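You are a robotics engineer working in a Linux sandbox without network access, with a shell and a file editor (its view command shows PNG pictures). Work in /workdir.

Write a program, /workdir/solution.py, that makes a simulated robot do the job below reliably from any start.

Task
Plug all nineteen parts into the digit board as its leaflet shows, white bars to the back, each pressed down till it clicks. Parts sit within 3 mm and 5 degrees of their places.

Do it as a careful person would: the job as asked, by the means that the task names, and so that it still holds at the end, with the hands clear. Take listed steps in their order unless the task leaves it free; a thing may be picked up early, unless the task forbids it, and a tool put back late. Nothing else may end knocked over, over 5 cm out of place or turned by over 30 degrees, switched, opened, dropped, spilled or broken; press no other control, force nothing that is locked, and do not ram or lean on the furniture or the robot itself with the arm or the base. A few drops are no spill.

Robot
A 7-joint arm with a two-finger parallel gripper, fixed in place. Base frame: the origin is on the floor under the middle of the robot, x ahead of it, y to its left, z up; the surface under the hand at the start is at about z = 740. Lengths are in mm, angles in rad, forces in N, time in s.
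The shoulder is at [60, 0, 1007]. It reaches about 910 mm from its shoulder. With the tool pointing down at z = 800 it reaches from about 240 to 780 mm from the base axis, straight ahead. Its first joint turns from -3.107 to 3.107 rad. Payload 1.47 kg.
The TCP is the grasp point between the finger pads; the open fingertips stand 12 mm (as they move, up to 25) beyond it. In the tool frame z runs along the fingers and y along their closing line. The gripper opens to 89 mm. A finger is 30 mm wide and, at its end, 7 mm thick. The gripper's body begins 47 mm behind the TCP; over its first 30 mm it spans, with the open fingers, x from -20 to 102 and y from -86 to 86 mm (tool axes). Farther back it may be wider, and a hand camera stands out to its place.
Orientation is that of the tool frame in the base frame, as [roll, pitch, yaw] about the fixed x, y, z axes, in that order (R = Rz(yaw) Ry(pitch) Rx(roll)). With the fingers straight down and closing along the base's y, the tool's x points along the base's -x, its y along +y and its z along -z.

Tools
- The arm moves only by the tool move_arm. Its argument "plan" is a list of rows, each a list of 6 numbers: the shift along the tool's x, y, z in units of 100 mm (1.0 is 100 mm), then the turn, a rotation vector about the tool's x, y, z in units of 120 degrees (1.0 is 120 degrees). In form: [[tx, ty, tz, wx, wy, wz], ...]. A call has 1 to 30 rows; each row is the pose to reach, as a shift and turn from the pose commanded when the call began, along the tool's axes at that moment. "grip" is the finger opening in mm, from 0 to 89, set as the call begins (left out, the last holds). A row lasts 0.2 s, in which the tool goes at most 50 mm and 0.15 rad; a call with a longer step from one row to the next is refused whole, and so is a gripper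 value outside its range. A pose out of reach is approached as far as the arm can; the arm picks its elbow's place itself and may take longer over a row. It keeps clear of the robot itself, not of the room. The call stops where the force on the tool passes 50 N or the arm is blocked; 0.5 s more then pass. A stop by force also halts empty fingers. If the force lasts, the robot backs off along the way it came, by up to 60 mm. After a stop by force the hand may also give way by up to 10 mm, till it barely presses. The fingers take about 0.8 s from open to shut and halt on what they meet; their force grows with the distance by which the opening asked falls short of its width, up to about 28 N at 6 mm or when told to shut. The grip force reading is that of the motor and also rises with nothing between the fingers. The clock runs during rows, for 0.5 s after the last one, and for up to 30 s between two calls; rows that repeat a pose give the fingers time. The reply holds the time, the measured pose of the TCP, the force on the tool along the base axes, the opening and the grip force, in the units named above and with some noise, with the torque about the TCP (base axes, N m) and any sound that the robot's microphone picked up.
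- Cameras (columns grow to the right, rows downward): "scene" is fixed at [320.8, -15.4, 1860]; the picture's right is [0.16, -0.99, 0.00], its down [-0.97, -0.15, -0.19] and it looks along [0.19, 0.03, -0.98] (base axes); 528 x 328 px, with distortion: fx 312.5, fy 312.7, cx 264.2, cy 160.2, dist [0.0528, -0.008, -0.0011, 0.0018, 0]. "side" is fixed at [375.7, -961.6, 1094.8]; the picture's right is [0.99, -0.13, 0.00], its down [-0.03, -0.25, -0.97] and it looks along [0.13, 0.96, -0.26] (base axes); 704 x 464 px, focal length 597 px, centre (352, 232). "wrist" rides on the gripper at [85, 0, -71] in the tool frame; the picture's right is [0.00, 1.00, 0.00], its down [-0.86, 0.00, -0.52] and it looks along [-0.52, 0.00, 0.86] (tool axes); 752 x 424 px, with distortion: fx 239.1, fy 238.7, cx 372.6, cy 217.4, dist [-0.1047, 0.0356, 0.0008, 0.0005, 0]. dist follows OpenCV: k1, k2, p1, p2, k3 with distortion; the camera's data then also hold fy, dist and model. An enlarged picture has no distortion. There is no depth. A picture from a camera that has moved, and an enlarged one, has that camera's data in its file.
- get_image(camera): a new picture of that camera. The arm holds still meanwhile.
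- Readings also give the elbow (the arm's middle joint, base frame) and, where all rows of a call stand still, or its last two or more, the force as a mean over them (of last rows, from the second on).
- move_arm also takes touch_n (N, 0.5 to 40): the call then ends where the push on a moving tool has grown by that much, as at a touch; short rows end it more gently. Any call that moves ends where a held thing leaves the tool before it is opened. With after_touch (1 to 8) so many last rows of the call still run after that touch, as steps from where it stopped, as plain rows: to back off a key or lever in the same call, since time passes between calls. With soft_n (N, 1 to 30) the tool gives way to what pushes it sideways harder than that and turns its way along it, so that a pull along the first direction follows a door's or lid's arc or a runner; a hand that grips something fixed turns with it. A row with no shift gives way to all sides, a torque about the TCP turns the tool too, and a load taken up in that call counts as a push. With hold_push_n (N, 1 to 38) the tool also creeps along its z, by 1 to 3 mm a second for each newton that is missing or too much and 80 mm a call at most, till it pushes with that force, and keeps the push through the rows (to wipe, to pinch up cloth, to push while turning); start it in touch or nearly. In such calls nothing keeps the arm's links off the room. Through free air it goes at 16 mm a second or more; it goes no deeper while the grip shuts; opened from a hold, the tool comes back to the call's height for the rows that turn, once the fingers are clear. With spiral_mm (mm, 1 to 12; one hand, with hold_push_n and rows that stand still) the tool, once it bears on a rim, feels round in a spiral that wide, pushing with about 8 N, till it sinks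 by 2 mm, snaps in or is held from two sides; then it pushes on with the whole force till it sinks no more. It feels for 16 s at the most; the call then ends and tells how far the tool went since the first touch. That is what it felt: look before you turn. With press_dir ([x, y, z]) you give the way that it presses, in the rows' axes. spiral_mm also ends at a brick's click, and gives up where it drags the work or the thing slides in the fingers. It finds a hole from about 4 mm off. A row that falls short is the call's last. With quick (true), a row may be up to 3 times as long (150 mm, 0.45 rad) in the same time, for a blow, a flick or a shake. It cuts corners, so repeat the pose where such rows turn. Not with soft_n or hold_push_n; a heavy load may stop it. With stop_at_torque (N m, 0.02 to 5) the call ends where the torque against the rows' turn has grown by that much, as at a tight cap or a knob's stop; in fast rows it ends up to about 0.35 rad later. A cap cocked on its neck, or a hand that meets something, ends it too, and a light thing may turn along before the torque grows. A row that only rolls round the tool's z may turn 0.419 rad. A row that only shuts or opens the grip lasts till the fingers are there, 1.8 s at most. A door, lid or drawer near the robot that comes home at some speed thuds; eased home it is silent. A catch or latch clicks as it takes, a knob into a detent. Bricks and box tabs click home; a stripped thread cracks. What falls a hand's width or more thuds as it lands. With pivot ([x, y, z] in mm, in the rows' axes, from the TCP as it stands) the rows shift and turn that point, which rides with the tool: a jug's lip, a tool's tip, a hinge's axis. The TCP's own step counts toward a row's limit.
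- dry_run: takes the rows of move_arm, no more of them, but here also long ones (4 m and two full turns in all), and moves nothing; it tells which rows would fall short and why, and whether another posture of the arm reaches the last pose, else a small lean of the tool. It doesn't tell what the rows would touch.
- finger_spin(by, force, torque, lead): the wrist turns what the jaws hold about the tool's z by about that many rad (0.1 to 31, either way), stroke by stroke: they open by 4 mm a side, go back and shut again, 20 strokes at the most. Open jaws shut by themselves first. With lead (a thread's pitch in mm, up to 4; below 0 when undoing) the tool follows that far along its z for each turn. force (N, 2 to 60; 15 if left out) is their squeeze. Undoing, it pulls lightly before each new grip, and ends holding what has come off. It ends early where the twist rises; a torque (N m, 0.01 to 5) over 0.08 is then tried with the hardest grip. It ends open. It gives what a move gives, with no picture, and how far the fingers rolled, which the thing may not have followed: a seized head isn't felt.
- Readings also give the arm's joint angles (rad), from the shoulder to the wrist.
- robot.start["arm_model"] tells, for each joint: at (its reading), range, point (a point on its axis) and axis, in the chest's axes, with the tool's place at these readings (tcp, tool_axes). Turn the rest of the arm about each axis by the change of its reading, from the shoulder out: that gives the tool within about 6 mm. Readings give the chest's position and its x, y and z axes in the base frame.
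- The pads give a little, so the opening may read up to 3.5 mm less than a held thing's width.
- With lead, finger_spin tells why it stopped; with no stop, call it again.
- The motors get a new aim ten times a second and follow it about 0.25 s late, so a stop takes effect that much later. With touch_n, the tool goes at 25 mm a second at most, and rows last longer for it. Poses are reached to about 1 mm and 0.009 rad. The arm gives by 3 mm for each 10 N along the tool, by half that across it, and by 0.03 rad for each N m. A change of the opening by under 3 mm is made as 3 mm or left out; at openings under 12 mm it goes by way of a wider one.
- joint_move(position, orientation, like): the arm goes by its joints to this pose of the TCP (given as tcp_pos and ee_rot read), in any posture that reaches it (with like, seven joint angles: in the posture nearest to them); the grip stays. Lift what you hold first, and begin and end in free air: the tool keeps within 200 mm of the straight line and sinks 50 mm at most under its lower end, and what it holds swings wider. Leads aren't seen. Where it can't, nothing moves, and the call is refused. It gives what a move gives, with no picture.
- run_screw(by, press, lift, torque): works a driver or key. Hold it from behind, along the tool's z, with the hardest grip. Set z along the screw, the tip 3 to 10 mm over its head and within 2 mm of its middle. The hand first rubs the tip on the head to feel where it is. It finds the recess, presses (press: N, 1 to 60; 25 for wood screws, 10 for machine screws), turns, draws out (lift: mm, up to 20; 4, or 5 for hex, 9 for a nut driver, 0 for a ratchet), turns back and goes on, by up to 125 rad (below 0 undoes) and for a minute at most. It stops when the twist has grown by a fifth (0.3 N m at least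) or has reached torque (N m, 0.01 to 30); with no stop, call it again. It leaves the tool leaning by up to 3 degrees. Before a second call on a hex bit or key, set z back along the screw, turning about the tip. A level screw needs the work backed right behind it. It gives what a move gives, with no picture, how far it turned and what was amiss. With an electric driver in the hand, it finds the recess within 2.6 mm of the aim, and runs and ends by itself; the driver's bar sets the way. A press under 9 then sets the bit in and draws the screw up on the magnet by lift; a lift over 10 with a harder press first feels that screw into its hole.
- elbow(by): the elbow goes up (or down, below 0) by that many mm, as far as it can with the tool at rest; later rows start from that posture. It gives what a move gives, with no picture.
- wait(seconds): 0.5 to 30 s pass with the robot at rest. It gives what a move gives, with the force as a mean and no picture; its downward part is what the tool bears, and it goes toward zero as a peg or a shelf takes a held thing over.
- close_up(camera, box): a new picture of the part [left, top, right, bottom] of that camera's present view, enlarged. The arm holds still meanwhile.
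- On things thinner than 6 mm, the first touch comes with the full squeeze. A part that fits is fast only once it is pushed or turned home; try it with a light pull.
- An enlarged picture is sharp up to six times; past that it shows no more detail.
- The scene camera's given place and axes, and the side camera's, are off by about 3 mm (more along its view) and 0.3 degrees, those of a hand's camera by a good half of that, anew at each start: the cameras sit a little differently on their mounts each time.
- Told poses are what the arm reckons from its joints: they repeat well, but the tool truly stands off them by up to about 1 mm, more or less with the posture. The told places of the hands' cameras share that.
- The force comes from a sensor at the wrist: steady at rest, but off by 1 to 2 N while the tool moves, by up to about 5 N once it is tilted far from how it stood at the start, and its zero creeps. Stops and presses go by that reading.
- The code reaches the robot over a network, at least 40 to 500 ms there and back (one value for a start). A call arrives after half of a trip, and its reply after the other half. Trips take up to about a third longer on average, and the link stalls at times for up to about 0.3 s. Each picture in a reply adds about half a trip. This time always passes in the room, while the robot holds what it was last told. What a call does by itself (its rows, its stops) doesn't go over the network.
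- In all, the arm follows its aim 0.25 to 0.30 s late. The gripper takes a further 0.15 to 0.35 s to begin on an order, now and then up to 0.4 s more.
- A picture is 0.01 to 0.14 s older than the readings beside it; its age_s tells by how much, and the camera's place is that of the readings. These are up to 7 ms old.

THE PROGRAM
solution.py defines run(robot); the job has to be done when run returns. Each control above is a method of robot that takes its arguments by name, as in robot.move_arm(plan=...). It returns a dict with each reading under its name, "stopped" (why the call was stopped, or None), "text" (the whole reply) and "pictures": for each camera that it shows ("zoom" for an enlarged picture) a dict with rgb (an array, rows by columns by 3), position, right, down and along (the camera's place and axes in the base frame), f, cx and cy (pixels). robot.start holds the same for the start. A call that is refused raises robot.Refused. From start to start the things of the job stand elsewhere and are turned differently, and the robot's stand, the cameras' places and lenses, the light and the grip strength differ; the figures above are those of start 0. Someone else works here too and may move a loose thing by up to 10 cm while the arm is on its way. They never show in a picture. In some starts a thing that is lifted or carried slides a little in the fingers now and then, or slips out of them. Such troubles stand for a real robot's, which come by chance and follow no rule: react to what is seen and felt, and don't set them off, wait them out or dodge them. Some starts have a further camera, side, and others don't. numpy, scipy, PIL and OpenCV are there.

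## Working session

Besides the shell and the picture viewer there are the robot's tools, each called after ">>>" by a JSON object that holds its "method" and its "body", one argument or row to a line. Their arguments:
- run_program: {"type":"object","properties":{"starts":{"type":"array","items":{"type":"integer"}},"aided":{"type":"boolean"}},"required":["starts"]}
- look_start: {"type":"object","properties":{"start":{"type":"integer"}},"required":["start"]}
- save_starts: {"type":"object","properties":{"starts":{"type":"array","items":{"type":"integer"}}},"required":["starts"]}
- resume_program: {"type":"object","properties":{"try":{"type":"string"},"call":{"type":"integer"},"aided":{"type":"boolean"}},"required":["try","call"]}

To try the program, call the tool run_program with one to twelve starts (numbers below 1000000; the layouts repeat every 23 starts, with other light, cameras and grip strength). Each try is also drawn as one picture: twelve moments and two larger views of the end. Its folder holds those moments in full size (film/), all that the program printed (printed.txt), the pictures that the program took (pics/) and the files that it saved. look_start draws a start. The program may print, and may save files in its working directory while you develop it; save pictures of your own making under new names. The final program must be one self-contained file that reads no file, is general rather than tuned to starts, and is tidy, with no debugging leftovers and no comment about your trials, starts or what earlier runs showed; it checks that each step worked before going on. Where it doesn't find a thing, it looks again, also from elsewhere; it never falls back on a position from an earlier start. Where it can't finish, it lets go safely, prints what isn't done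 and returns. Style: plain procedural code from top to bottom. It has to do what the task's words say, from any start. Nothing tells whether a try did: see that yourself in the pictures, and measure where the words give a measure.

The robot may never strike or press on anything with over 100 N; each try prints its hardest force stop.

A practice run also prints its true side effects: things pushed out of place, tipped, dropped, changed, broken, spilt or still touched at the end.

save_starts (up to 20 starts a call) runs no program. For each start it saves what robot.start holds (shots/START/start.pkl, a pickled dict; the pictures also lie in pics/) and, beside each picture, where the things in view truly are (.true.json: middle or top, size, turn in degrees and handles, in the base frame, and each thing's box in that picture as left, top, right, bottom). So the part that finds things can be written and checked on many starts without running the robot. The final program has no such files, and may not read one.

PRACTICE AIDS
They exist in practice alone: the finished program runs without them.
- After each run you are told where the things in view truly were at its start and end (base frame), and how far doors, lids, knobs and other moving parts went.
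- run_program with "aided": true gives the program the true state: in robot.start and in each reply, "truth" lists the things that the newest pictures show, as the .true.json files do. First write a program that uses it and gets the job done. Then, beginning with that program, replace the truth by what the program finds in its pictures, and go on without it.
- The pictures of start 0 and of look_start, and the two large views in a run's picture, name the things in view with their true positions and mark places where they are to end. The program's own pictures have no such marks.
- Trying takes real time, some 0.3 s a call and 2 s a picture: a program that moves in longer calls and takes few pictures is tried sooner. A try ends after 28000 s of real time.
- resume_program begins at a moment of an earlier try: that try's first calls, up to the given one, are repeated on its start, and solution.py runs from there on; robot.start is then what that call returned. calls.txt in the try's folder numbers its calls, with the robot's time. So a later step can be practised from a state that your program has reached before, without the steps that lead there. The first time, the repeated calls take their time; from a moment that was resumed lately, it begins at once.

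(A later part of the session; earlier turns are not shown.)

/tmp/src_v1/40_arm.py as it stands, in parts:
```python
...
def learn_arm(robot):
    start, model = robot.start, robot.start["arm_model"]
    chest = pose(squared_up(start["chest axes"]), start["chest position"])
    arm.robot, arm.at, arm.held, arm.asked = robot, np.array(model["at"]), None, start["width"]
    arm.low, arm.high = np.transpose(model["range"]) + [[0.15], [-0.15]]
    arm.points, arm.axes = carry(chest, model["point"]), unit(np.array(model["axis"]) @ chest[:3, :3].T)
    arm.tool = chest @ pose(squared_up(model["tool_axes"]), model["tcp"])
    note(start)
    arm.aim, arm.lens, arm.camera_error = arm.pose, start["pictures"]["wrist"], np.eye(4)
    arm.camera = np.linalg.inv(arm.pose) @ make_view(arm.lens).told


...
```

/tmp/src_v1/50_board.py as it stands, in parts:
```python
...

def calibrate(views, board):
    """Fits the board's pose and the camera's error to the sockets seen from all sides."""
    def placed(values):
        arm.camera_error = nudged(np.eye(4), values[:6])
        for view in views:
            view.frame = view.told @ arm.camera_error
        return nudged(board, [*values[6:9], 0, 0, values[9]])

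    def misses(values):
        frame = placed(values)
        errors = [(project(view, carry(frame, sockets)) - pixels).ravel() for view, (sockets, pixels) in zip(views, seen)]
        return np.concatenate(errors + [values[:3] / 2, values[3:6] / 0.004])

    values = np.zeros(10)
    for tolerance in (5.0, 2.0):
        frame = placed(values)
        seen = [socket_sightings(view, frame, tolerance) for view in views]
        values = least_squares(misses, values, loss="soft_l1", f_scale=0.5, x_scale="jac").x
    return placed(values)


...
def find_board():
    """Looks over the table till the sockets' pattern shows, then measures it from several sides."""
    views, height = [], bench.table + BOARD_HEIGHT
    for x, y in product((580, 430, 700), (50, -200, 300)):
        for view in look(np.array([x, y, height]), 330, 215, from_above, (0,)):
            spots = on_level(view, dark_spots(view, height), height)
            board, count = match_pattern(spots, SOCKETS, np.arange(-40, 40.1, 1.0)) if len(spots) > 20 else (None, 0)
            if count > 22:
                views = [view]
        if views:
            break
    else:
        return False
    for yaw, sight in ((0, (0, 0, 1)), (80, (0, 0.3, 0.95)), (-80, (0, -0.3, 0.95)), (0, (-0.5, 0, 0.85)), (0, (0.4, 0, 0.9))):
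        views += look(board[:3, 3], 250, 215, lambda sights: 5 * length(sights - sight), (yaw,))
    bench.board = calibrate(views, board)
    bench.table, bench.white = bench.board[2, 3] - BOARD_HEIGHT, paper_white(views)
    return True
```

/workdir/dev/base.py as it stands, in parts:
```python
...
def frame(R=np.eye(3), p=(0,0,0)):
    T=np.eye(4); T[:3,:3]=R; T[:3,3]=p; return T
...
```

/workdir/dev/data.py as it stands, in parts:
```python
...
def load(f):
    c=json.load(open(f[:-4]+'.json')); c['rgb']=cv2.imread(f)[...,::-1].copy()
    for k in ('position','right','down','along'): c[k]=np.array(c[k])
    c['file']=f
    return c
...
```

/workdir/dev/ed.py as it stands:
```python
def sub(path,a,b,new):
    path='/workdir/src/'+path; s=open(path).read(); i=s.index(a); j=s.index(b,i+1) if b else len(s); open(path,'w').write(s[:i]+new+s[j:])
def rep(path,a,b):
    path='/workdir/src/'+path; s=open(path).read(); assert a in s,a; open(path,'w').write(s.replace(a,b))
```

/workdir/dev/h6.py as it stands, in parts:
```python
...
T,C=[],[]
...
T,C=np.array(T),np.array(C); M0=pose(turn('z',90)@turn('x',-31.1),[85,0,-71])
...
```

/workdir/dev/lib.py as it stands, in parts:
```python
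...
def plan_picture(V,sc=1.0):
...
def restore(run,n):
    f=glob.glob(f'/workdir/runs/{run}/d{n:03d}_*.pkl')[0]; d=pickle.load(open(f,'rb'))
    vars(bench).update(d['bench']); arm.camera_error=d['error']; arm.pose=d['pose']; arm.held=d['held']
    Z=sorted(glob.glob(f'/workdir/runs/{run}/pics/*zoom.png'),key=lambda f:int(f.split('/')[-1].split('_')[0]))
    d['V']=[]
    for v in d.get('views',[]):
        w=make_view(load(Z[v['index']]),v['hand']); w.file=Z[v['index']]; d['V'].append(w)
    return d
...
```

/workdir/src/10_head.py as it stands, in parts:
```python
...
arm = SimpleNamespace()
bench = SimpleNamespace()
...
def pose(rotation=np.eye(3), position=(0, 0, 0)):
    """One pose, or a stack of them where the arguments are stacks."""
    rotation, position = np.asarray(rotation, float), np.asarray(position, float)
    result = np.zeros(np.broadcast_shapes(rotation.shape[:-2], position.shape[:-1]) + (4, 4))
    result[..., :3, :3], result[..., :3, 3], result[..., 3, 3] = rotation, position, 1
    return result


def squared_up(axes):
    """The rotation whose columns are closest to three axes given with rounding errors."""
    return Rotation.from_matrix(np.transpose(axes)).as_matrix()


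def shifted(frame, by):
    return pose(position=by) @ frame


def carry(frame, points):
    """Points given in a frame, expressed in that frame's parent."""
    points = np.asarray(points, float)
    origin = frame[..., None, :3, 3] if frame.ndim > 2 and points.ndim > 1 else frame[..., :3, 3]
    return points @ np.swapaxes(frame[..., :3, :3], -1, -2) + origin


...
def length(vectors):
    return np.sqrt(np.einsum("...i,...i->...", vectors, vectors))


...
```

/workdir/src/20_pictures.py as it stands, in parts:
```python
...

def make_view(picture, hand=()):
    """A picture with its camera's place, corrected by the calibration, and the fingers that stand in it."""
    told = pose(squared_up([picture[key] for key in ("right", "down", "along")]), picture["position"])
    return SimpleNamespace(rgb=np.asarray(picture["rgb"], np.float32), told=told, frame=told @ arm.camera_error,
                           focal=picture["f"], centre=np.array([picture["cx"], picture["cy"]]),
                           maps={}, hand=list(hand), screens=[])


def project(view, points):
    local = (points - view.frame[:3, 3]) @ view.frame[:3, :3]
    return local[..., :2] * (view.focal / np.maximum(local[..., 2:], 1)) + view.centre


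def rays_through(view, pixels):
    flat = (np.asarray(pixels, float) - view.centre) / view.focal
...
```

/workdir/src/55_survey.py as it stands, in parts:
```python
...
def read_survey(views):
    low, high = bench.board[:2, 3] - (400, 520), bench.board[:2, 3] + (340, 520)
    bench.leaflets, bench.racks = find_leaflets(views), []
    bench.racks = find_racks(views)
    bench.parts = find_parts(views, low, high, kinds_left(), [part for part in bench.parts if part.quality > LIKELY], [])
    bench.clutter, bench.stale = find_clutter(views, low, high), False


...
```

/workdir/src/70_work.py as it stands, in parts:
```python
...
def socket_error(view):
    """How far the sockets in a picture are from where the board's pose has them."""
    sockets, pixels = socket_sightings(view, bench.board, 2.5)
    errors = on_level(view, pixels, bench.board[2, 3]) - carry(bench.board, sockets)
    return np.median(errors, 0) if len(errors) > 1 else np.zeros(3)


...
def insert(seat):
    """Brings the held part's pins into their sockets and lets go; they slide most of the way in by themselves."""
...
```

```bash
cd /workdir; cat src/70_work.py dev/debug.py dev/lib.py dev/ed.py dev/h5.py dev/h6.py dev/b3.py dev/c5.py dev/h2.py
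```

```text
# ---------------------------------------------------------------- handling a part

def forget(part):
    bench.parts = [other for other in bench.parts if other is not part]


def pick_up(part, grasp):
    """Takes a part, after a last look that it is still there."""
    part.failures.append(grasp.tool)
    set_grip(grasp.opening)
    travel(shifted(grasp.tool, 30 * approach(grasp.tool)), grasp.angles)
    views = facing([photograph(part.middle, 125)], part.middle, fixed_boxes() + loose_boxes(part), margin=0)
    fill, visible = agreement(part.kind, part.frame, views) if views else (1, 0)
    if visible > 0.3 and fill < (0.3 if part.kind == "black" else 0.55):
        raise Setback("the part isn't where it was")
    glide(grasp.tool, 4, touch_n=4)
    if length(arm.pose[:3, 3] - grasp.tool[:3, 3]) > 3:
        raise Setback("the fingers met something on the way down")
    set_grip(grasp.width - 9)
    if abs(arm.width - grasp.width) > 3:
        set_grip(max(grasp.opening, arm.width + 6))
        raise Setback("the fingers didn't close on the part as planned")
    arm.held = SimpleNamespace(kind=part.kind, width=arm.width, failures=part.failures,
                               frame=grasp.held + np.outer([1, 0, 1, 0], [0, 0, 0, 1]) * (np.linalg.inv(arm.pose) @ part.frame - grasp.held))
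    forget(part)
    rise(12)


def fit_held(view):
    """How the held part sits between the pads, and a grade for that.

    One picture tells little of distance and tilt, so these change only where nothing else fits.
    """
    kind, frame = arm.held.kind, arm.pose @ arm.held.frame
    view.hand = []
    views = facing([view], carry(frame, body_middle(kind)), [], margin=-30)
    sight = unit(carry(np.linalg.inv(frame), view.frame[:3, 3]) - body_middle(kind))
    along, closing = np.outer(sight, sight), np.outer(arm.held.frame[1, :3], arm.held.frame[1, :3])
    across = np.eye(3) - along
    firm = block_diag(9 * across + 0.03 * along, 1e-4 * along + 2e-6 * across)
    loose = block_diag(9 * across + 0.5 * along, 1e-3 * (along + closing) + 2e-5 * across)
    options = []
    for slack, handicap, scatter in ((firm, 0, 0), (firm, 0, 1), (firm, 0, 2), (firm, 0, 3), *[(loose, 0.25, 3)] * 6):
        steps = dice.multivariate_normal(np.zeros(6), slack * scatter ** 2, 60)
        starts = nudged(frame, steps * (1, 1, 1, 0.5, 0.5, 0.5) * np.linspace(0.1, 1, 60)[:, None], body_middle(kind))
        fit = refine(kind, starts[np.subtract(*coverage(kind, starts, views)).argmax()], views, slack, (3, 2.5, 2, 1.5, 1, 0.8))
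        moved = length(carry(fit, body_middle(kind)) - carry(frame, body_middle(kind)))
        options.append((edge_support(kind, fit, views) + agreement(kind, fit, views)[0] - 0.02 * moved - handicap, fit))
        if options[-1][0] > 1.45:
            break
    quality, fit = max(options, key=lambda option: option[0])
    arm.dbg = [round(o[0], 2) for o in options]
    return np.linalg.inv(arm.pose) @ fit, quality


def measure_held():
    """Measures the held part's pose anew; gives the picture."""
    held = arm.held
    view = photograph(carry(arm.pose @ held.frame, body_middle(held.kind)), 170 if is_large(held.kind) else 115)
    frame, quality = fit_held(view)
    if quality > 0.8:
        held.frame = frame
    return view


def socket_error(view):
    """How far the sockets in a picture are from where the board's pose has them."""
    sockets, pixels = socket_sightings(view, bench.board, 2.5)
    errors = on_level(view, pixels, bench.board[2, 3]) - carry(bench.board, sockets)
    return np.median(errors, 0) if len(errors) > 1 else np.zeros(3)


def let_go():
    """Opens the fingers and draws them back along the part's sides."""
    arm.held = None
    set_grip(arm.width + 10)
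    glide(shifted(arm.aim, 32 * approach(arm.aim)), 10)


def is_over(frame, seat, tolerance):
    """Whether a part stands upright over its seat, with the pins at least part way in."""
    return (length(frame[:2, 3] - seat[:2, 3]) < tolerance and angle_between(frame, seat) < 3 * tolerance
            and frame[2, 3] - seat[2, 3] < PIN_LENGTH - 3)


def insert(seat):
    """Brings the held part's pins into their sockets and lets go; they slide most of the way in by themselves."""
    held, hover = arm.held, (PIN_LENGTH + 7) * UP
    travel(shifted(seat, hover + 20 * UP) @ np.linalg.inv(held.frame))
    for offset in ((0, 0), (0, 0), (2, 0), (-2, 0)):
        goal = shifted(seat, socket_error(measure_held()) + bench.board[:3, :2] @ offset)
        tools, lifts = releasing(goal[None], held.frame, round(held.width))
        if lifts[0] > 10.5 or not release_cost(tools, round(held.width), [])[0] < 20:
            raise Setback("the part sits too badly in the fingers")
        above = shifted(goal, hover) @ np.linalg.inv(held.frame)
        if glide(above, 5, touch_n=5):
            bench.stale = True
            raise Setback("something is in the way on the board")
        glide(shifted(tools[0], max(0, 3 - lifts[0]) * UP), 2.5, touch_n=6)
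        if is_over(arm.pose @ held.frame, goal, 3):
            measure_held()
            if is_over(arm.pose @ held.frame, goal, 2.2):
                let_go()
                return
        glide(above, 7)
    raise Setback("the pins don't find the sockets")


def stands_at(kind, seat, views):
    """Whether the views show a part upright over its seat."""
    views = facing(views, carry(seat, body_middle(kind)), fixed_boxes(), margin=0)
    if not views:
        return False
    frames = shifted(seat, np.outer(range(1, 10, 2), UP))
    frame = refine(kind, frames[np.subtract(*coverage(kind, frames, views)).argmax()], views, (1, 1, 0.3, 0.005, 0.005, 0.02))
    arm.dbg = [edge_support(kind, frame, views), agreement(kind, frame, views)[0], *(frame - seat)[:3, 3]]
    return is_over(frame, seat, 3) and edge_support(kind, frame, views) + agreement(kind, frame, views)[0] > 1.0


def press_home(kind, seat):
    """Presses a part down with the fingertips, on either side of its resistor, button or chip, till it clicks."""
    top = KINDS[kind][0][2] + (KINDS[kind][2][3] if kind == "display" else 0)
    seated = seat @ pose(DOWN, (0, 0, top + finger_tip(18)))
    rise()
    set_grip(18)
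    travel(shifted(seated, 15 * UP))
    glide(shifted(seated, -4 * UP), 2, touch_n=2.5)
    home = False
    for force in (25, 34) if -2 < arm.pose[2, 3] - seated[2, 3] < 11 else ():
        reply = command(arm.robot.move_arm, arm.aim, plan=[[0.0] * 6] * 8, hold_push_n=force, soft_n=3)
        arm.aim, height = arm.pose, arm.pose[2, 3] - seated[2, 3]
        clicked = any(sound in reply["text"] for sound in ("snap", "click"))
        print("   press", force, round(height, 2), reply["ft_force"], reply["width"], clicked)
        home = abs(height) < (2 if clicked else 0.7 * (force > 30))
        if home:
            break
    glide(shifted(seated, 30 * UP), 20, touch_n=30)
    if not home:
        bench.stale = True
        raise Setback("the part didn't click home")


def set_down():
    """Lowers the held part till it touches the table, lets go, and notes where it lies."""
    held = arm.held
    drop = carry(arm.aim, moving_points())[:, 2].min() - bench.table
    glide(shifted(arm.aim, -drop * UP), 3, touch_n=3)
    frame = arm.pose @ held.frame
    let_go()
    bench.parts.append(SimpleNamespace(kind=held.kind, frame=frame, middle=carry(frame, body_middle(held.kind)),
                                       quality=SURE + 0.1, failures=held.failures))


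def lay_down(goal):
    """Puts the held part on the free table."""
    tool = releasing(goal[None], arm.held.frame, round(arm.held.width))[0][0]
    travel(shifted(tool, 14 * UP))
    set_down()


def make_safe():
    """After a setback: sets down whatever is still between the fingers, and lifts the hand clear."""
    for attempt in range(6):
        try:
            rise(20)
            if arm.width < arm.asked + 2.5:
                return
            if not arm.held:
                arm.held = SimpleNamespace(kind="green", width=arm.width, frame=pose(position=(0, 0, 15)), failures=[])
            spot = free_spots(None)[attempt % 3]
            heading = np.degrees(np.arctan2(*arm.aim[1::-1, 1])) + 90 if attempt % 2 else 0
            travel(pose(turn("z", heading) @ DOWN, spot + 75 * UP))
            set_down()
        except Setback as setback:
            print(f"While clearing the hand: {setback}.")


# ---------------------------------------------------------------- the job

def on_board(part):
    return (abs(carry(np.linalg.inv(bench.board), part.middle)[:2]) < (BOARD_LENGTH / 2 - 5, BOARD_WIDTH / 2 - 5)).all()


def next_part(kind):
    """The part to handle next: one that lies on the board, else the likeliest and nearest of the wanted kind."""
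    def rank(part):
        return len(part.failures) / 2 - 3 * on_board(part) - 3 * min(part.quality, SURE) + length(part.middle - arm.pose[:3, 3]) / 600

    strays = [part for part in bench.parts if on_board(part) and part.quality > (LIKELY if part.kind == "black" else 1.3)]
    return min(strays + [part for part in bench.parts if part.kind == kind], default=None, key=rank)


def fill_place(kind, seat):
    """Finds a part of this kind, plugs it in and presses it home; tells whether that worked."""
    surveys = 0
    for _ in range(30):
        try:
            if bench.stale or next_part(kind) is None:
                surveys += 1
                if surveys > 6:
                    break
                survey()
            candidate = next_part(kind)
            part = candidate and inspect(candidate)
            if part is None or part.quality < LIKELY - 0.1:
                forget(part)
                bench.stale = candidate is None or candidate.quality > SURE - 0.1
                continue
            if part.kind != kind or not any(is_over(part.frame, one, 2) for one in seats_of(kind, seat)):
                plan = plan_move(part, seat if part.kind == kind else None)
                if plan is None:
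                    part.failures.append(np.eye(4))
                    raise Setback("no grasp fits")
                pick_up(part, plan.grasp)
                if not plan.plugs:
                    lay_down(plan.goal)
                    continue
                insert(plan.goal)
                if not stands_at(kind, seat, [photograph(seat[:3, 3], 130)]):
                    bench.parts.append(SimpleNamespace(kind=kind, frame=seat, middle=carry(seat, body_middle(kind)),
                                                       quality=SURE, failures=[]))
                    raise Setback("the part doesn't seem to stand in its sockets")
            forget(part)
            press_home(kind, seat)
            bench.plugged.append((kind, seat))
            return True
        except Setback as setback:
            print(f"Trying again with the {kind} part: {setback}.")
            make_safe()
    return False


def run(robot):
    vars(bench).update(table=TABLE_GUESS, leaflets=[], racks=[], plugged=[], parts=[], clutter=[], stale=True)
    learn_arm(robot)
    if not find_board():
        print("Not done: the digit board wasn't found, so nothing is plugged in.")
        return
    for kind, x, y in PLACES:
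        if not fill_place(kind, bench.board @ pose(position=(x, y, 0))):
            print(f"Not done: the {kind} part at ({x}, {y}) on the board.")
    rise()


# ---- dev hooks
import time as _time, pickle as _pk, os as _os
np.set_printoptions(suppress=True, precision=2, linewidth=200)
_T={}
def _wrap(name, after=None):
    f=globals()[name]
    def g(*a,**k):
        t=_time.process_time()
        try: r=f(*a,**k)
        finally: _T[name]=_T.get(name,0)+_time.process_time()-t
        if after: after(r,*a,**k)
        return r
    globals()[name]=g
_N={'calls':0,'pics':0,'n':0}
def _cmd(r,control,target,**k):
    _N['calls']+=1; _N['t']=r['t']
    if r['stopped'] and 'as much as was asked' not in r['stopped']: print('   STOP',r['stopped'][:90],r['tcp_pos'],r['ft_force'])
_wrap('command',_cmd)
def _pic(v,*a): v.index=_N['pics']; _N['pics']+=1
_wrap('photograph',_pic)
def _slim(v): return dict(index=v.index,told=v.told,hand=v.hand)
def _dump(tag,**k):
    _N['n']+=1; _pk.dump(dict(bench=dict(vars(bench)),error=arm.camera_error,pose=arm.pose,held=arm.held,**k),open(f"d{_N['n']:03d}_{tag}.pkl",'wb')); return _N['n']
def _pre(name,f0):
    f=globals()[name]
    def g(*a,**k): f0(*a,**k); return f(*a,**k)
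    globals()[name]=g
_pre('read_survey',lambda views:_dump('survey',views=[_slim(v) for v in views]))
_pre('read_close_ups',lambda part,views:_dump('close',part=part,views=[_slim(v) for v in views]))
_pre('plan_move',lambda part,seat:_dump('plan',part=part,seat=seat,angles=arm.angles))
_pre('fill_place',lambda kind,seat:print(f"== {kind} {carry(np.linalg.inv(bench.board),seat[:3,3])[:2].round()} t={_N.get('t')} call {_N['calls']+_N['pics']}"))
_wrap('find_board',lambda r:print('board',bench.board[:3,3],round(np.degrees(bench.board[1,0]),2),arm.camera_error[:3,3],bench.white))
_wrap('read_survey',lambda r,v:print(f"  survey d{_N['n']}",len(v),len(bench.racks),len(bench.leaflets),len(bench.clutter),' '.join(f'{p.kind[:3]}{p.quality:.1f}' for p in bench.parts)))
_wrap('read_close_ups',lambda r,p,v:print(f"  close d{_N['n']} {p.kind} {p.middle.round()} q{p.quality:.2f} ->",r and f'{r.middle.round(1)} q{r.quality:.2f} up{r.frame[2,:3]} {np.array(r.dbg)}'))
def _plan(r,p,s):
    if r is None: print('  plan none'); return
    g=r.grasp; t=r.goal@np.linalg.inv(g.held)
    print(f"  plan d{_N['n']} {'plug' if r.plugs else 'stage'} cost {r.cost:.1f} ({g.cost:.1f}) w{g.width} o{g.opening} lean {np.degrees(np.arccos(-g.tool[2,2])):.0f}/{np.degrees(np.arccos(-t[2,2])):.0f} over {g.overhang:.1f}",'' if r.plugs else r.goal[:3,3].round())
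_wrap('plan_move',_plan)
_mh=measure_held
def measure_held():
    old=arm.held.frame; v=_mh(); d=np.linalg.inv(old)@arm.held.frame
    n=_dump('held',views=[_slim(v)],old=old)
    print(f'  held d{n}',d[:3,3],np.degrees(Rotation.from_matrix(d[:3,:3]).as_rotvec()),'sockets',socket_error(v)[:2]); return v
_wrap('measure_held'); _wrap('travel'); _wrap('viewpoints')
_wrap('stands_at',lambda r,kind,seat,views,*a:None if r else print('  stands FALSE d',_dump('stands',kind=kind,seat=seat,views=[_slim(v) for v in views])))
_run=run
def run(robot):
    try: _run(robot)
    finally: print('END',len(bench.plugged),_N,{k:round(v) for k,v in _T.items()})
import glob,os,sys,time
sys.path.insert(0,'/workdir/dev')
for _f in sorted(glob.glob('/workdir/src/*.py')): exec(compile(open(_f).read(),_f,'exec'))
from data import load, zooms
from mont import mont
from truth import truth
np.set_printoptions(suppress=True,precision=2,linewidth=160)
def draw(view,kind,frame,im=None,col=(0,255,0)):
    if im is None: im=(255*(view.rgb[...,::-1]/255)**.7).astype(np.uint8).copy()
    pts,ac,outer=outline(kind,frame,view)
    for p,o in zip(project(view,carry(frame,pts)),outer): cv2.circle(im,tuple((p*16).round().astype(int)),14,col if o else (255,0,255),-1,cv2.LINE_AA,4)
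    for x,y in KINDS[kind][1]:
        a,b=project(view,carry(frame,[[x,y,0],[x,y,-PIN_LENGTH]])); cv2.line(im,tuple((a*16).astype(int)),tuple((b*16).astype(int)),(0,0,255),1,cv2.LINE_AA,4)
    _,lo,hi=part_boxes(kind)[1]; q=project(view,carry(frame,[[lo[0],lo[1],hi[2]],[lo[0],hi[1],hi[2]],[hi[0],hi[1],hi[2]],[hi[0],lo[1],hi[2]]]))
    cv2.polylines(im,[(q*16).astype(np.int32)],True,(255,255,0),1,cv2.LINE_AA,4)
    return im
def crop(im,view,kind,frame,mm=45):
    c=project(view,carry(frame,[0,0,5.])); s=view.focal/np.linalg.norm(frame[:3,3]-view.frame[:3,3]); h=int(mm*s)
    return cv2.getRectSubPix(im,(2*h,2*h),(float(c[0]),float(c[1])))

def drawbox(im,proj,b,col):
    f,lo,hi=b; C=np.array(list(product(*zip(lo,hi)))); q=proj(carry(f,C))
    for i in range(8):
        for k in (1,2,4):
            if not i&k: cv2.line(im,tuple(np.clip(q[i],-9e3,9e3).astype(int)),tuple(np.clip(q[i|k],-9e3,9e3).astype(int)),col,1,cv2.LINE_AA)
def plan_picture(V,sc=1.0):
    c=bench.board[:3,3]; X,Y=np.meshgrid(np.arange(c[0]+360,c[0]-400,-1/sc),np.arange(c[1]+560,c[1]-560,-1/sc),indexing='ij'); P=np.stack([X,Y,0*X+747],-1)
    im=np.zeros(X.shape+(3,),np.float32); best=np.full(X.shape,1e9)
    for v in V:
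        px=project(v,P); d=length(P-v.frame[:3,3])+1e6*~in_picture(v,px); m=(d<best)&(d<1e6); im[m]=sample(v.rgb,px)[m]; best[m]=d[m]
    im=(255*(im[...,::-1]/255)**.7).astype(np.uint8).copy()
    pr=lambda p:np.stack([(c[1]+560-p[...,1])*sc,(c[0]+360-p[...,0])*sc],-1)
    for b in fixed_boxes()[1:]: drawbox(im,pr,b,(255,0,0))
    for b in bench.clutter: drawbox(im,pr,b,(0,0,255))
    for p in bench.parts:
        for b in part_boxes(p.kind,p.frame): drawbox(im,pr,b,(0,255,0))
        cv2.putText(im,f'{p.kind[:3]} {p.quality:.2f}',tuple((pr(p.middle)+(-20,-18)).astype(int)),0,.4,(0,255,255))
    return im
def set_board(V,y):
    arm.camera_error=np.eye(4); bench.board=calibrate(V,pose(position=[589,y,764])); bench.table=bench.board[2,3]-24; bench.white=paper_white(V)
    bench.racks,bench.leaflets,bench.plugged,bench.parts,bench.clutter=[],[],[],[],[]

import pickle
def restore(run,n):
    f=glob.glob(f'/workdir/runs/{run}/d{n:03d}_*.pkl')[0]; d=pickle.load(open(f,'rb'))
    vars(bench).update(d['bench']); arm.camera_error=d['error']; arm.pose=d['pose']; arm.held=d['held']
    Z=sorted(glob.glob(f'/workdir/runs/{run}/pics/*zoom.png'),key=lambda f:int(f.split('/')[-1].split('_')[0]))
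    d['V']=[]
    for v in d.get('views',[]):
        w=make_view(load(Z[v['index']]),v['hand']); w.file=Z[v['index']]; d['V'].append(w)
    return d
def bgr(view): return (255*(view.rgb[...,::-1]/255)**.7).astype(np.uint8).copy()
def label(im,t,y=14): cv2.putText(im,t,(3,y),0,.5,(0,255,255),1); return im
def sub(path,a,b,new):
    path='/workdir/src/'+path; s=open(path).read(); i=s.index(a); j=s.index(b,i+1) if b else len(s); open(path,'w').write(s[:i]+new+s[j:])
def rep(path,a,b):
    path='/workdir/src/'+path; s=open(path).read(); assert a in s,a; open(path,'w').write(s.replace(a,b))
from lib import *
import pickle
run=sys.argv[1]
R=[]
for f in sorted(glob.glob(f'/workdir/runs/{run}/d*.pkl')):
    d=pickle.load(open(f,'rb'))
    if 'views' not in d or not d['views']: continue
    t=d['views'][-1]['told']; e=t[:3,3]-carry(d['pose'],[85,0,-71])
    R.append((*d['pose'][:3,3],*e,f[-10:-4]))
for r in R[::3]: print(np.array(r[:3]).round(),np.array(r[3:6]),r[6])
for s in (0,1,2,3,7):
    st=pickle.load(open(f'/workdir/shots/{s}/start.pkl','rb')); P=pose(Rotation.from_euler('xyz',st['ee_rot']).as_matrix(),st['tcp_pos'])
    print(s,st['tcp_pos'],carry(np.linalg.inv(P),st['pictures']['wrist']['position']))
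from lib import *
import pickle
run=sys.argv[1]
T,C=[],[]
for f in sorted(glob.glob(f'/workdir/runs/{run}/d*.pkl')):
    d=pickle.load(open(f,'rb'))
    if 'views' not in d or not d['views']: continue
    T.append(d['pose']); C.append(d['views'][-1]['told'])
T,C=np.array(T),np.array(C); M0=pose(turn('z',90)@turn('x',-31.1),[85,0,-71])
def res(v):
    P=T@nudged(M0,v[:6]); R=Rotation.from_rotvec(v[9:]).as_matrix()@P[:,:3,:3]
    return np.hstack([P[:,:3,3]+v[6:9]-C[:,:3,3],200*Rotation.from_matrix(R@np.swapaxes(C[:,:3,:3],1,2)).as_rotvec()]).ravel()
r=least_squares(res,np.zeros(12)); print(r.x[:3],np.degrees(r.x[3:6]),r.x[6:9],np.degrees(r.x[9:])); print(r.fun.reshape(-1,6).std(0))
exec(open('/workdir/dev/lib.py').read())
for s,y in [(0,8),(4,208),(7,-92),(11,8),(14,-92),(22,-92)]:
    if len(sys.argv)>1 and str(s) not in sys.argv[1:]: continue
    arm.camera_error=np.eye(4); V=[make_view(c) for c in zooms(f'008_start{s}')]; set_board(V,y)
    t=time.time(); read_survey(V); print(s,'time',round(time.time()-t,1),bench.white,bench.board[:3,3],len(bench.racks),len(bench.leaflets),len(bench.clutter))
    for p in bench.parts:
        d=min([length(np.array(t['centre'])-p.middle) for t in truth(s) if t['name'].startswith(p.kind)]+[99])
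        print('  ',p.kind,p.middle.round(),round(p.quality,2),np.array(p.dbg),p.frame[2,:3],round(d))
    cv2.imwrite(f'pics/s{s}.png',plan_picture(V,1.3))
import lib
from lib import *
run=sys.argv[1]; ims=[]; noprior=sys.argv[2]=='n'
ns=[int(f.split('/d')[-1][:3]) for f in sorted(glob.glob(f'/workdir/runs/{run}/d*_close.pkl'))] if len(sys.argv)<4 else map(int,sys.argv[3:])
for n in ns:
    d=restore(run,n); p=d['part']; t=time.time()
    if p.quality<1.6: continue
    for q in bench.parts:
        if noprior: q.frame=shifted(q.frame,(0,0,200))
    r=read_close_ups(p,d.get("point",p.middle),d['V'])
    print(n,p.kind,p.middle.round(),round(p.quality,2),'->',r and f'{r.middle} {r.frame[2,:3]} q{r.quality:.2f} {np.array(r.dbg)}',round(time.time()-t,1),[f'{q.kind[:3]}{q.quality:.1f}' for q in bench.parts if length(q.middle-p.middle)<70 and q is not r])
    if r is None or r.quality<2.05:
      for v in d['V'][:2]:
        im=bgr(v); facing([v],p.middle,[]); 
        if r: draw(v,r.kind,r.frame,im)
        ims.append(label(crop(im,v,p.kind,pose(position=p.middle),40),f'{n}'))
if ims: mont(ims[:30],'/tmp/o.png',6,250)
from lib import *
run=sys.argv[1]; ims=[]
ns=[int(f.split('/d')[-1][:3]) for f in sorted(glob.glob(f'/workdir/runs/{run}/d*_held.pkl'))] if len(sys.argv)<3 else list(map(int,sys.argv[2:]))
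last=-9
for n in ns:
    d=restore(run,n); v=d['V'][0]; h=arm.held
    h.frame=prev if n==last+1 else d['old']; old=h.frame; last=n
    t=time.time(); prev=h.frame=fit_held(v)[0]; f=arm.pose@h.frame; D=np.linalg.inv(old)@h.frame
    print(n,h.kind,D[:3,3],np.degrees(Rotation.from_matrix(D[:3,:3]).as_rotvec()),np.array(arm.dbg),round(time.time()-t,2))
    im=bgr(v); draw(v,h.kind,f,im)
    c=project(v,carry(f,[0,0,10.])); im=cv2.getRectSubPix(im,(300,240),(float(np.clip(c[0],150,600)),float(np.clip(c[1],120,304)))) if not is_large(h.kind) else im
    ims.append(label(im,f'{n}'))
mont(ims[:30],'/tmp/o.png',5,300)
```

```bash
cd /workdir; ls runs/016_start0 | head -20; head -30 runs/016_start0/calls.txt; ls runs/016_start0/pics | head; cat runs/016_start0/pics/$(ls runs/016_start0/pics | grep zoom.json | head -1); grep -l "close_up" runs/*/printed.txt; cat dev/data.py; head -c 1500 runs/004_start0/printed.txt
```

```text
calls.txt
d001_survey.pkl
d002_close.pkl
d003_plan.pkl
d004_held.pkl
d005_close.pkl
d006_plan.pkl
d007_held.pkl
d008_close.pkl
d009_survey.pkl
d010_close.pkl
d011_plan.pkl
d012_held.pkl
d013_close.pkl
d014_survey.pkl
d015_close.pkl
d016_close.pkl
d017_survey.pkl
d018_close.pkl
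d019_survey.pkl
1 4.0 s joint_move
2 4.5 s close_up
3 7.1 s joint_move
4 7.5 s close_up
5 10.6 s joint_move
6 11.1 s close_up
7 15.7 s joint_move
8 16.2 s close_up
9 19.4 s joint_move
10 19.8 s close_up
11 22.4 s joint_move
12 22.9 s close_up
13 26.3 s joint_move
14 26.8 s close_up
15 29.2 s joint_move
16 29.7 s close_up
17 32.2 s joint_move
18 32.8 s close_up
19 35.4 s joint_move
20 35.8 s close_up
21 38.7 s joint_move
22 39.2 s close_up
23 41.4 s joint_move
24 41.9 s close_up
25 44.1 s joint_move
26 44.6 s close_up
27 47.3 s joint_move
28 47.7 s close_up
29 49.9 s joint_move
30 50.4 s close_up
000_scene.json
000_scene.png
000_side.json
000_side.png
000_wrist.json
000_wrist.png
002_zoom.json
002_zoom.png
005_zoom.json
005_zoom.png
{"position": [578.7, 46.5, 1093.8], "right": [0.094, -0.9955, 0.0033], "down": [-0.9563, -0.0894, 0.2785], "along": [-0.2769, -0.0293, -0.9605], "f": 383.2, "cx": 379.2, "cy": 330.1, "age_s": 0.016}runs/006_start0/printed.txt
runs/016_start0/printed.txt
import glob,json,cv2,numpy as np
from types import SimpleNamespace as NS
def load(f):
    c=json.load(open(f[:-4]+'.json')); c['rgb']=cv2.imread(f)[...,::-1].copy()
    for k in ('position','right','down','along'): c[k]=np.array(c[k])
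    c['file']=f
    return c
def zooms(run): return [load(f) for f in sorted(glob.glob(f'/workdir/runs/{run}/pics/*zoom.png'),key=lambda f:int(f.split('/')[-1].split('_')[0]))]
t: 4.4
tcp_pos: [500.6, -1.1, 1000.0]
ee_rot: [-3.141, -0.002, 3.141]
ft_force: [0.3, -0.4, 0.7]
ft_torque: [0.06, 0.03, 0.0]
width: 88.9
grip_force: 0.2
joint angles: [-0.7, -0.148, 0.66, 2.072, 0.098, 1.19, 3.061]
elbow: [79.2, 25.9, 1303.0]
joints allow a turn about the tool's z of: [0.0, -6.109]
chest position: [0.1, -0.0, 1007.0]
chest axes: [[1.0, 0.0, 0.0], [0.0, 1.0, 0.0], [0.0, 0.0, 1.0]]
['stopped', 'text', 't', 'tcp_pos', 'ee_rot', 'ft_force', 'ft_torque', 'width', 'grip_force', 'joint angles', 'elbow', "joints allow a turn about the tool's z of", 'chest position', 'chest axes', 'pictures'] []
taken
t: 7.2
tcp_pos: [680.3, -1.0, 900.6]
ee_rot: [-3.14, 0.428, -3.14]
ft_force: [-0.9, 1.2, 1.4]
ft_torque: [-0.17, -0.06, -0.09]
width: 88.9
grip_force: 0.0
joint angles: [-2.307, -0.51, 2.238, 1.939, 0.752, 0.538, 2.632]
elbow: [206.0, 98.9, 1247.2]
joints allow a turn about the tool's z of: [0.524, -6.109]
chest position: [0.1, -0.0, 1007.0]
chest axes: [[1.0, 0.0, 0.0], [0.0, 1.0, 0.0], [0.0, 0.0, 1.0]]
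['stopped', 'text', 't', 'tcp_pos', 'ee_rot', 'ft_force', 'ft_torque', 'width', 'grip_force', 'joint angles', 'elbow', "joints allow a turn about the tool's z of", 'chest position', 'chest axes', 'pictures'] []
t: 10.4
tcp_pos: [620.6, -0.5, 900.9]
ee_rot: [-3.134, -0.52, 3.138]
ft_force: [-0.2, -1.4, -0.8]
ft_torque: [0.19, 0.05, -0.1]
width: 88.9
grip_force: 0.2
joint angles: [-2.803, -1.072, 2.269, 0.796, 0.602, 2.005, 2.876]
elbow: [331.0, 53.1, 1118.1]
joints allow
```

```bash
cd /workdir; OMP_NUM_THREADS=1 python3 dev/h6.py 016_start0; python3 - <<'E'
import pickle,numpy as np
from scipy.spatial.transform import Rotation
for s in range(0,23,2):
    try: st=pickle.load(open(f'/workdir/shots/{s}/start.pkl','rb'))
    except Exception as e: print(s,e); continue
    R=Rotation.from_euler('xyz',st['ee_rot']).as_matrix(); w=st['pictures']['wrist']
    print(s,st['tcp_pos'],st['ee_rot'],(R.T@(np.array(w['position'])-st['tcp_pos'])).round(2),(R.T@np.array(w['along'])).round(4),(R.T@np.array(w['right'])).round(4),round(w['f'],1),list(st['pictures']))
E
```

```text
[-0.08 -0.23  0.32] [-0.02  0.03 -0.02] [-0.65 -1.77  0.26] [-0.    0.08 -0.05]
[0.33 0.4  0.38 0.3  0.21 0.38]
0 [369.4, -249.3, 1083.5] [-3.141, 0.0, -3.14] [ 85.7   -1.71 -70.8 ] [-5.153e-01  5.000e-04  8.570e-01] [-0.0012  1.     -0.0013] 239.1 ['scene', 'wrist', 'side']
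2 [337.2, -347.6, 1062.4] [3.142, 0.0, -3.14] [ 85.6   -1.29 -71.  ] [-0.5171 -0.001   0.8559] [-1.e-03  1.e+00  6.e-04] 239.1 ['scene', 'wrist', 'side']
4 [415.1, 335.7, 1047.2] [-3.14, 0.0, 3.14] [ 85.7    1.55 -70.6 ] [-0.5164  0.0009  0.8563] [ 5.e-04  1.e+00 -7.e-04] 239.1 ['scene', 'wrist', 'side']
6 [399.2, -293.0, 1074.4] [-3.142, -0.002, -3.141] [ 85.74   0.88 -70.93] [-5.171e-01  7.000e-04  8.560e-01] [-5.0e-04  1.0e+00 -1.1e-03] 239.1 ['scene', 'wrist', 'side']
8 [449.0, 270.8, 1022.5] [-3.142, 0.0, -3.141] [ 85.8   -1.72 -70.5 ] [-0.5174 -0.0009  0.8557] [-5.e-04  1.e+00  7.e-04] 239.1 ['scene', 'wrist', 'side']
10 [460.4, -270.3, 1033.0] [-3.141, 0.001, -3.14] [ 86.83  -0.4  -70.89] [-5.171e-01  3.000e-04  8.559e-01] [-0.0013  1.     -0.0011] 239.1 ['scene', 'wrist', 'side']
12 [468.6, -17.8, 1075.7] [-3.142, 0.0, 3.141] [ 86.9   -1.12 -70.8 ] [-5.182e-01 -5.000e-04  8.553e-01] [0.0012 1.     0.0013] 239.1 ['scene', 'wrist', 'side']
14 [412.2, 339.5, 1054.1] [-3.141, 0.0, -3.141] [ 86.6   -0.49 -70.9 ] [-0.5178  0.0012  0.8555] [ 1.8e-03  1.0e+00 -3.0e-04] 239.1 ['scene', 'wrist', 'side']
16 [459.7, 52.9, 1051.4] [-3.14, 0.0, -3.14] [ 86.8   -1.27 -70.9 ] [-0.5175  0.001   0.8557] [-0.0014  1.     -0.002 ] 239.1 ['scene', 'wrist', 'side']
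18 [378.0, -100.8, 1085.4] [-3.141, 0.0, 3.141] [ 83.4    1.71 -71.  ] [-5.174e-01  5.000e-04  8.558e-01] [-0.e+00  1.e+00 -7.e-04] 239.1 ['scene', 'wrist', 'side']
20 [408.2, -344.2, 1063.6] [3.141, 0.0, -3.14] [ 86.3    1.58 -70.6 ] [-0.5164 -0.0014  0.8563] [-5.0e-04  1.0e+00  1.3e-03] 239.1 ['scene', 'wrist', 'side']
22 [480.4, -184.5, 1047.2] [3.141, 0.002, -3.142] [ 86.36   1.61 -70.77] [-0.516  -0.0021  0.8566] [-4.0e-04  1.0e+00  2.3e-03] 239.1 ['scene', 'wrist', 'side']
```

```bash
cd /workdir; grep -n -i -B2 -A12 "close_up" runs/006_start0/printed.txt | head -80; grep -n "taken" -A3 runs/004_start0/printed.txt | head; head -20 runs/016_start0/printed.txt
```

```text
10-                                         ~~~~~~~^^^^^^^^^^^^^^^^^^^^^^^^^^^^^^^^^^
11-  File "solution.py", line 53, in zoom_at
12:    return robot.close_up(camera=name,box=[int(u-half),int(v-hh),int(u+half),int(v+hh)])['pictures']['zoom']
13-           ~~~~~~~~~~~~~~^^^^^^^^^^^^^^^^^^^^^^^^^^^^^^^^^^^^^^^^^^^^^^^^^^^^^^^^^^^^^^^
16-           ~~~~~~~~~~~~^^
19-Refused: -72 is not a number from 0 to 464
14:taken
15-t: 7.2
16-tcp_pos: [680.3, -1.0, 900.6]
17-ee_rot: [-3.14, 0.428, -3.14]
board [588.86   8.11 763.63] -0.24 [ 0.75 -0.04 -2.94] [144.76 140.   122.11]
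== display [   0. -118.] t=22.4 call 12
  survey d1 14 2 2 8 dis2.1 dec2.2 bei1.9 bei2.2 bei2.2 bei2.2 bei2.2 bei2.3 bei1.7 gre2.2 gre2.2 gre2.2 gre2.2 blu2.2 blu2.3 blu1.0 blu2.3 blu2.3 blu1.0 red2.3 bla1.2 bla1.6 bla1.8 bla1.5 bla1.2 bla1.0 bla1.1
  close d2 display [ 650. -379.  763.] q2.12 -> [ 650.5 -378.8  762. ] q2.00 up[-0.03 -0.04  1.  ] [0.48 0.75 0.91 0.94 2.36]
  plan d3 plug cost 0.8 (0.8) w44 o53.0 lean 12/10 over 0.0 
  held d4 [ 1.55 -0.83 -1.98] [ 0.2   0.61 -0.61] sockets [0.08 0.05]
   press 14 1.47 1.27 [-1.4, -0.1, 11.5] 18.0 []
   press 18 1.47 1.07 [-2.7, 0.0, 17.4] 18.0 []
   press 22 1.47 0.37 [-3.3, 0.1, 21.8] 18.5 ['heard: snap']
   press 26 1.47 0.37 [-1.2, -0.3, 25.1] 18.5 []
   press 30 1.47 0.27 [-2.3, 0.2, 29.3] 18.7 []
   press 34 1.47 0.17 [-0.6, -0.6, 33.2] 17.2 []
   press 38 1.47 0.17 [-0.6, -0.5, 37.3] 17.6 []
== decoder [ 0. 22.] t=168.6 call 74
  close d5 decoder [803. 307. 762.] q2.17 -> [801.5 306.6 763.1] q2.22 up[ 0.01 -0.05  1.  ] [0.94 0.88 0.96 0.94 1.42]
  plan d6 plug cost 2.5 (2.3) w58 o67.0 lean 27/30 over 0.0 
  held d7 [-0.92  0.59 -1.73] [2.1  0.2  0.22] sockets [-0.05  0.05]
   press 14 1.27 1.07 [-1.8, 0.2, 12.5] 17.6 []
   press 18 1.27 0.87 [-2.0, -0.6, 16.7] 17.6 []
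   press 22 1.27 0.17 [-2.9, 0.3, 21.1] 17.6 ['heard: snap']
```

```bash
cd /workdir; cat > /tmp/e.py <<'E'
import sys; sys.path.insert(0,'/workdir/dev')
from ed import *
sub('20_pictures.py','def make_view','def project','''def make_view(picture, hand=()):
    """A picture with the places of its camera and the tool, and the fingers that stand in it."""
    told = pose(squared_up([picture[key] for key in ("right", "down", "along")]), picture["position"])
    return SimpleNamespace(rgb=np.asarray(picture["rgb"], np.float32), told=told, frame=corrected(told), tool=arm.pose,
                           focal=picture["f"], centre=np.array([picture["cx"], picture["cy"]]),
                           maps={}, hand=list(hand), screens=[])


def corrected(told):
    """A told pose of the hand's camera, put right by the calibration."""
    return shifted(told, -arm.camera_offset) @ arm.camera_error


''')
rep('40_arm.py','''    arm.aim, arm.lens, arm.camera_error = arm.pose, start["pictures"]["wrist"], np.eye(4)
''','''    arm.aim, arm.lens = arm.pose, start["pictures"]["wrist"]
    arm.camera_offset, arm.camera_error = np.zeros(3), np.eye(4)
''')
rep('50_board.py','''def calibrate(views, board):''','''def camera_offset(views):
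    """How far the camera's told places are shifted in the base frame against the tool's readings."""
    rows = [np.hstack([view.tool[:3, :3], np.eye(3)]) for view in views] + [np.eye(3, 6, 3) * [[0.1], [0.1], [0.7]]]
    gaps = [view.told[:3, 3] - view.tool[:3, 3] for view in views] + [np.zeros(3)]
    return np.linalg.lstsq(np.vstack(rows), np.concatenate(gaps), rcond=None)[0][3:]


def calibrate(views, board):''')
rep('50_board.py','view.frame = view.told @ arm.camera_error','view.frame = corrected(view.told)')
rep('50_board.py','''    bench.board = calibrate(views, board)
''','''    arm.camera_offset = camera_offset(views)
    bench.board = calibrate(views, shifted(board, -arm.camera_offset))
''')
E
python3 /tmp/e.py
sed -i 's/arm.camera_error=np.eye(4); bench.board/arm.camera_error=np.eye(4); bench.board/; s/^np.set_printoptions(suppress=True,precision=2,linewidth=160)/np.set_printoptions(suppress=True,precision=2,linewidth=160); arm.camera_offset=np.zeros(3); arm.pose=np.eye(4)/' dev/lib.py
sed -i "s/arm.camera_error=d\['error'\];/arm.camera_error=d['error']; arm.camera_offset=d.get('offset',np.zeros(3));/" dev/lib.py
cat > dev/debug.py <<'E'


# ---- dev hooks
import time as _time, pickle as _pk, os as _os
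np.set_printoptions(suppress=True, precision=2, linewidth=200)
_T={}
_BUDGET=dict(pics=330)
class _Over(BaseException): pass
def _wrap(name, after=None):
    f=globals()[name]
    def g(*a,**k):
        t=_time.process_time()
        try: r=f(*a,**k)
        finally: _T[name]=_T.get(name,0)+_time.process_time()-t
        if after: after(r,*a,**k)
        return r
    globals()[name]=g
def _pre(name,f0):
    f=globals()[name]
    def g(*a,**k): f0(*a,**k); return f(*a,**k)
    globals()[name]=g
_N={'calls':0,'pics':0,'n':0}
_W=_time.time()
_command=command
def command(control,target,**k):
    try: r=_command(control,target,**k)
    except Setback as e:
        if 'refused' in str(e): print('   REFUSED',str(e)[20:150],target[:3,3],arm.pose[:3,3])
        else: _N['calls']+=1; print('   SLIP',arm.width,arm.pose[:3,3])
        raise
    _N['calls']+=1; _N['t']=r['t']
    if r['stopped'] and 'as much as was asked' not in r['stopped']: print('   STOP',r['stopped'][:90],r['tcp_pos'],r['ft_force'])
    elif not r['stopped'] and 'hold_push_n' not in k and length(arm.pose[:3,3]-target[:3,3])>3: print('   SHORT',target[:3,3],r['tcp_pos'],r['ft_force'],r['joint angles'],[l for l in r['text'].split('\n') if ': ' not in l[:18]][:2])
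    if 'touch_n' in k and r['stopped']: print('   touch',k['touch_n'],'off',arm.pose[:3,3]-target[:3,3],r['ft_force'])
    _h=[l for l in r['text'].split('\n') if l.startswith('heard')]
    if _h and 'hold_push_n' not in k: print('   ',_h)
    return r
def _pic(v,*a):
    v.index=_N['pics']; _N['pics']+=1
    if _N['pics']>_BUDGET['pics']: raise _Over
_wrap('photograph',_pic)
def _slim(v): return dict(index=v.index,told=v.told,hand=v.hand,tool=v.tool)
def _dump(tag,**k):
    _N['n']+=1; _pk.dump(dict(bench=dict(vars(bench)),error=arm.camera_error,offset=arm.camera_offset,pose=arm.pose,held=arm.held,camera=arm.camera,**k),open(f"d{_N['n']:03d}_{tag}.pkl",'wb')); return _N['n']
_pre('read_survey',lambda views:_dump('survey',views=[_slim(v) for v in views]))
_pre('read_close_ups',lambda part,point,views:_dump('close',part=part,point=point,views=[_slim(v) for v in views]))
_pre('plan_move',lambda part,seat:_dump('plan',part=part,seat=seat,angles=arm.angles))
_pre('fill_place',lambda kind,seat:print(f"== {kind} {carry(np.linalg.inv(bench.board),seat[:3,3])[:2].round()} t={_N.get('t')} call {_N['calls']+_N['pics']} pic {_N['pics']} wall {_time.time()-_W:.0f}"))
_wrap('find_board',lambda r:print('board',bench.board[:3,3],round(np.degrees(bench.board[1,0]),2),arm.camera_offset,arm.camera_error[:3,3],bench.white))
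_wrap('read_survey',lambda r,v:print(f"  survey d{_N['n']}",len(v),len(bench.racks),len(bench.leaflets),len(bench.clutter),' '.join(f'{p.kind[:3]}{p.quality:.1f}' for p in bench.parts)))
_wrap('read_close_ups',lambda r,p,pt,v:print(f"  close d{_N['n']} {len(v)}v {p.kind} {p.middle.round()} q{p.quality:.2f} ->",r and f'{r.middle.round(1)} q{r.quality:.2f} up{r.frame[2,:3]} {np.array(r.dbg)}'))
def _plan(r,p,s):
    if r is None: print('  plan none'); return
    g=r.grasp; t=r.goal@np.linalg.inv(g.held)
    print(f"  plan d{_N['n']} {'plug' if r.plugs else 'stage'} cost {r.cost:.1f} ({g.cost:.1f}) w{g.width} o{g.opening} lean {np.degrees(np.arccos(-g.tool[2,2])):.0f}/{np.degrees(np.arccos(-t[2,2])):.0f} over {g.overhang:.1f}",'' if r.plugs else r.goal[:3,3].round())
_wrap('plan_move',_plan)
_mh=measure_held
def measure_held():
    old=arm.held.frame; v=_mh(); d=np.linalg.inv(old)@arm.held.frame
    n=_dump('held',views=[_slim(v)],old=old)
    print(f'  held d{n}',d[:3,3],np.degrees(Rotation.from_matrix(d[:3,:3]).as_rotvec()),np.array(arm.dbg),'w',arm.width,'sockets',socket_error(v)[:2]); return v
_wrap('measure_held'); _wrap('travel'); _wrap('viewpoints')
_wrap('stands_at',lambda r,kind,seat,views,*a:print(f"  stands {r} d{_dump('stands',kind=kind,seat=seat,views=[_slim(v) for v in views])}",np.array(arm.dbg)))
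_run=run
def run(robot):
    print('wall start',_W)
    try: _run(robot)
    except _Over: print('OVER BUDGET')
    finally: print('END',len(bench.plugged),_N,{k:round(v) for k,v in _T.items()},'wall',_time.time()-_W,_time.time())
E
cat > /tmp/t.py <<'E'
import sys; sys.path.insert(0,'/workdir/dev')
from lib import *
for n in (1,9,14):
    d=restore('016_start0',n); t=time.time(); read_survey(d['V'])
    print(n,round(time.time()-t,1),len(bench.racks),len(bench.leaflets),len(bench.clutter),' '.join(f'{p.kind[:3]}{p.quality:.1f}' for p in bench.parts))
    print([(p.middle.round(),round(p.quality,2)) for p in bench.parts if p.kind=='black'])
    cv2.imwrite(f'/tmp/s{n}.png',plan_picture(d['V'],1.2))
E
OMP_NUM_THREADS=1 python3 /tmp/t.py
```

```text
1 34.0 2 2 9 dis2.2 dec2.2 bei2.1 bei2.1 bei2.1 bei2.1 bei2.1 bei2.2 bei1.8 gre2.2 gre2.1 gre2.1 gre2.1 blu2.1 blu2.1 blu2.2 blu2.1 red2.2 bla2.0 bla1.3 bla1.2 bla1.1
[(array([ 544., -365.,  746.]), np.float64(1.96)), (array([708.,  75., 751.]), np.float64(1.31)), (array([ 569., -172.,  758.]), np.float64(1.16)), (array([ 676., -385.,  748.]), np.float64(1.09))]
9 23.2 2 2 7 bei2.1 bei2.0 bei2.1 bei2.1 bei2.1 bei1.7 gre2.1 gre2.1 gre2.1 gre2.1 blu2.1 blu2.1 blu2.2 blu2.1 red2.2 bei2.1 bla1.9 bla1.5 bla1.3
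[(array([ 543., -365.,  744.]), np.float64(1.86)), (array([180., 152., 756.]), np.float64(1.48)), (array([ 568., -172.,  757.]), np.float64(1.31))]
14 30.3 2 2 6 bei2.1 bei2.1 bei2.0 bei2.1 gre2.1 gre2.1 gre2.0 blu2.1 blu2.1 blu2.1 blu2.2 bei2.1 bei1.8 gre2.1 red2.1 bla1.9 bla1.5 bla1.3 bla1.3 bla1.1
[(array([ 543., -365.,  746.]), np.float64(1.91)), (array([178., -92., 750.]), np.float64(1.47)), (array([708.,  76., 753.]), np.float64(1.33)), (array([ 567., -171.,  755.]), np.float64(1.3)), (array([177., 162., 749.]), np.float64(1.15))]
```

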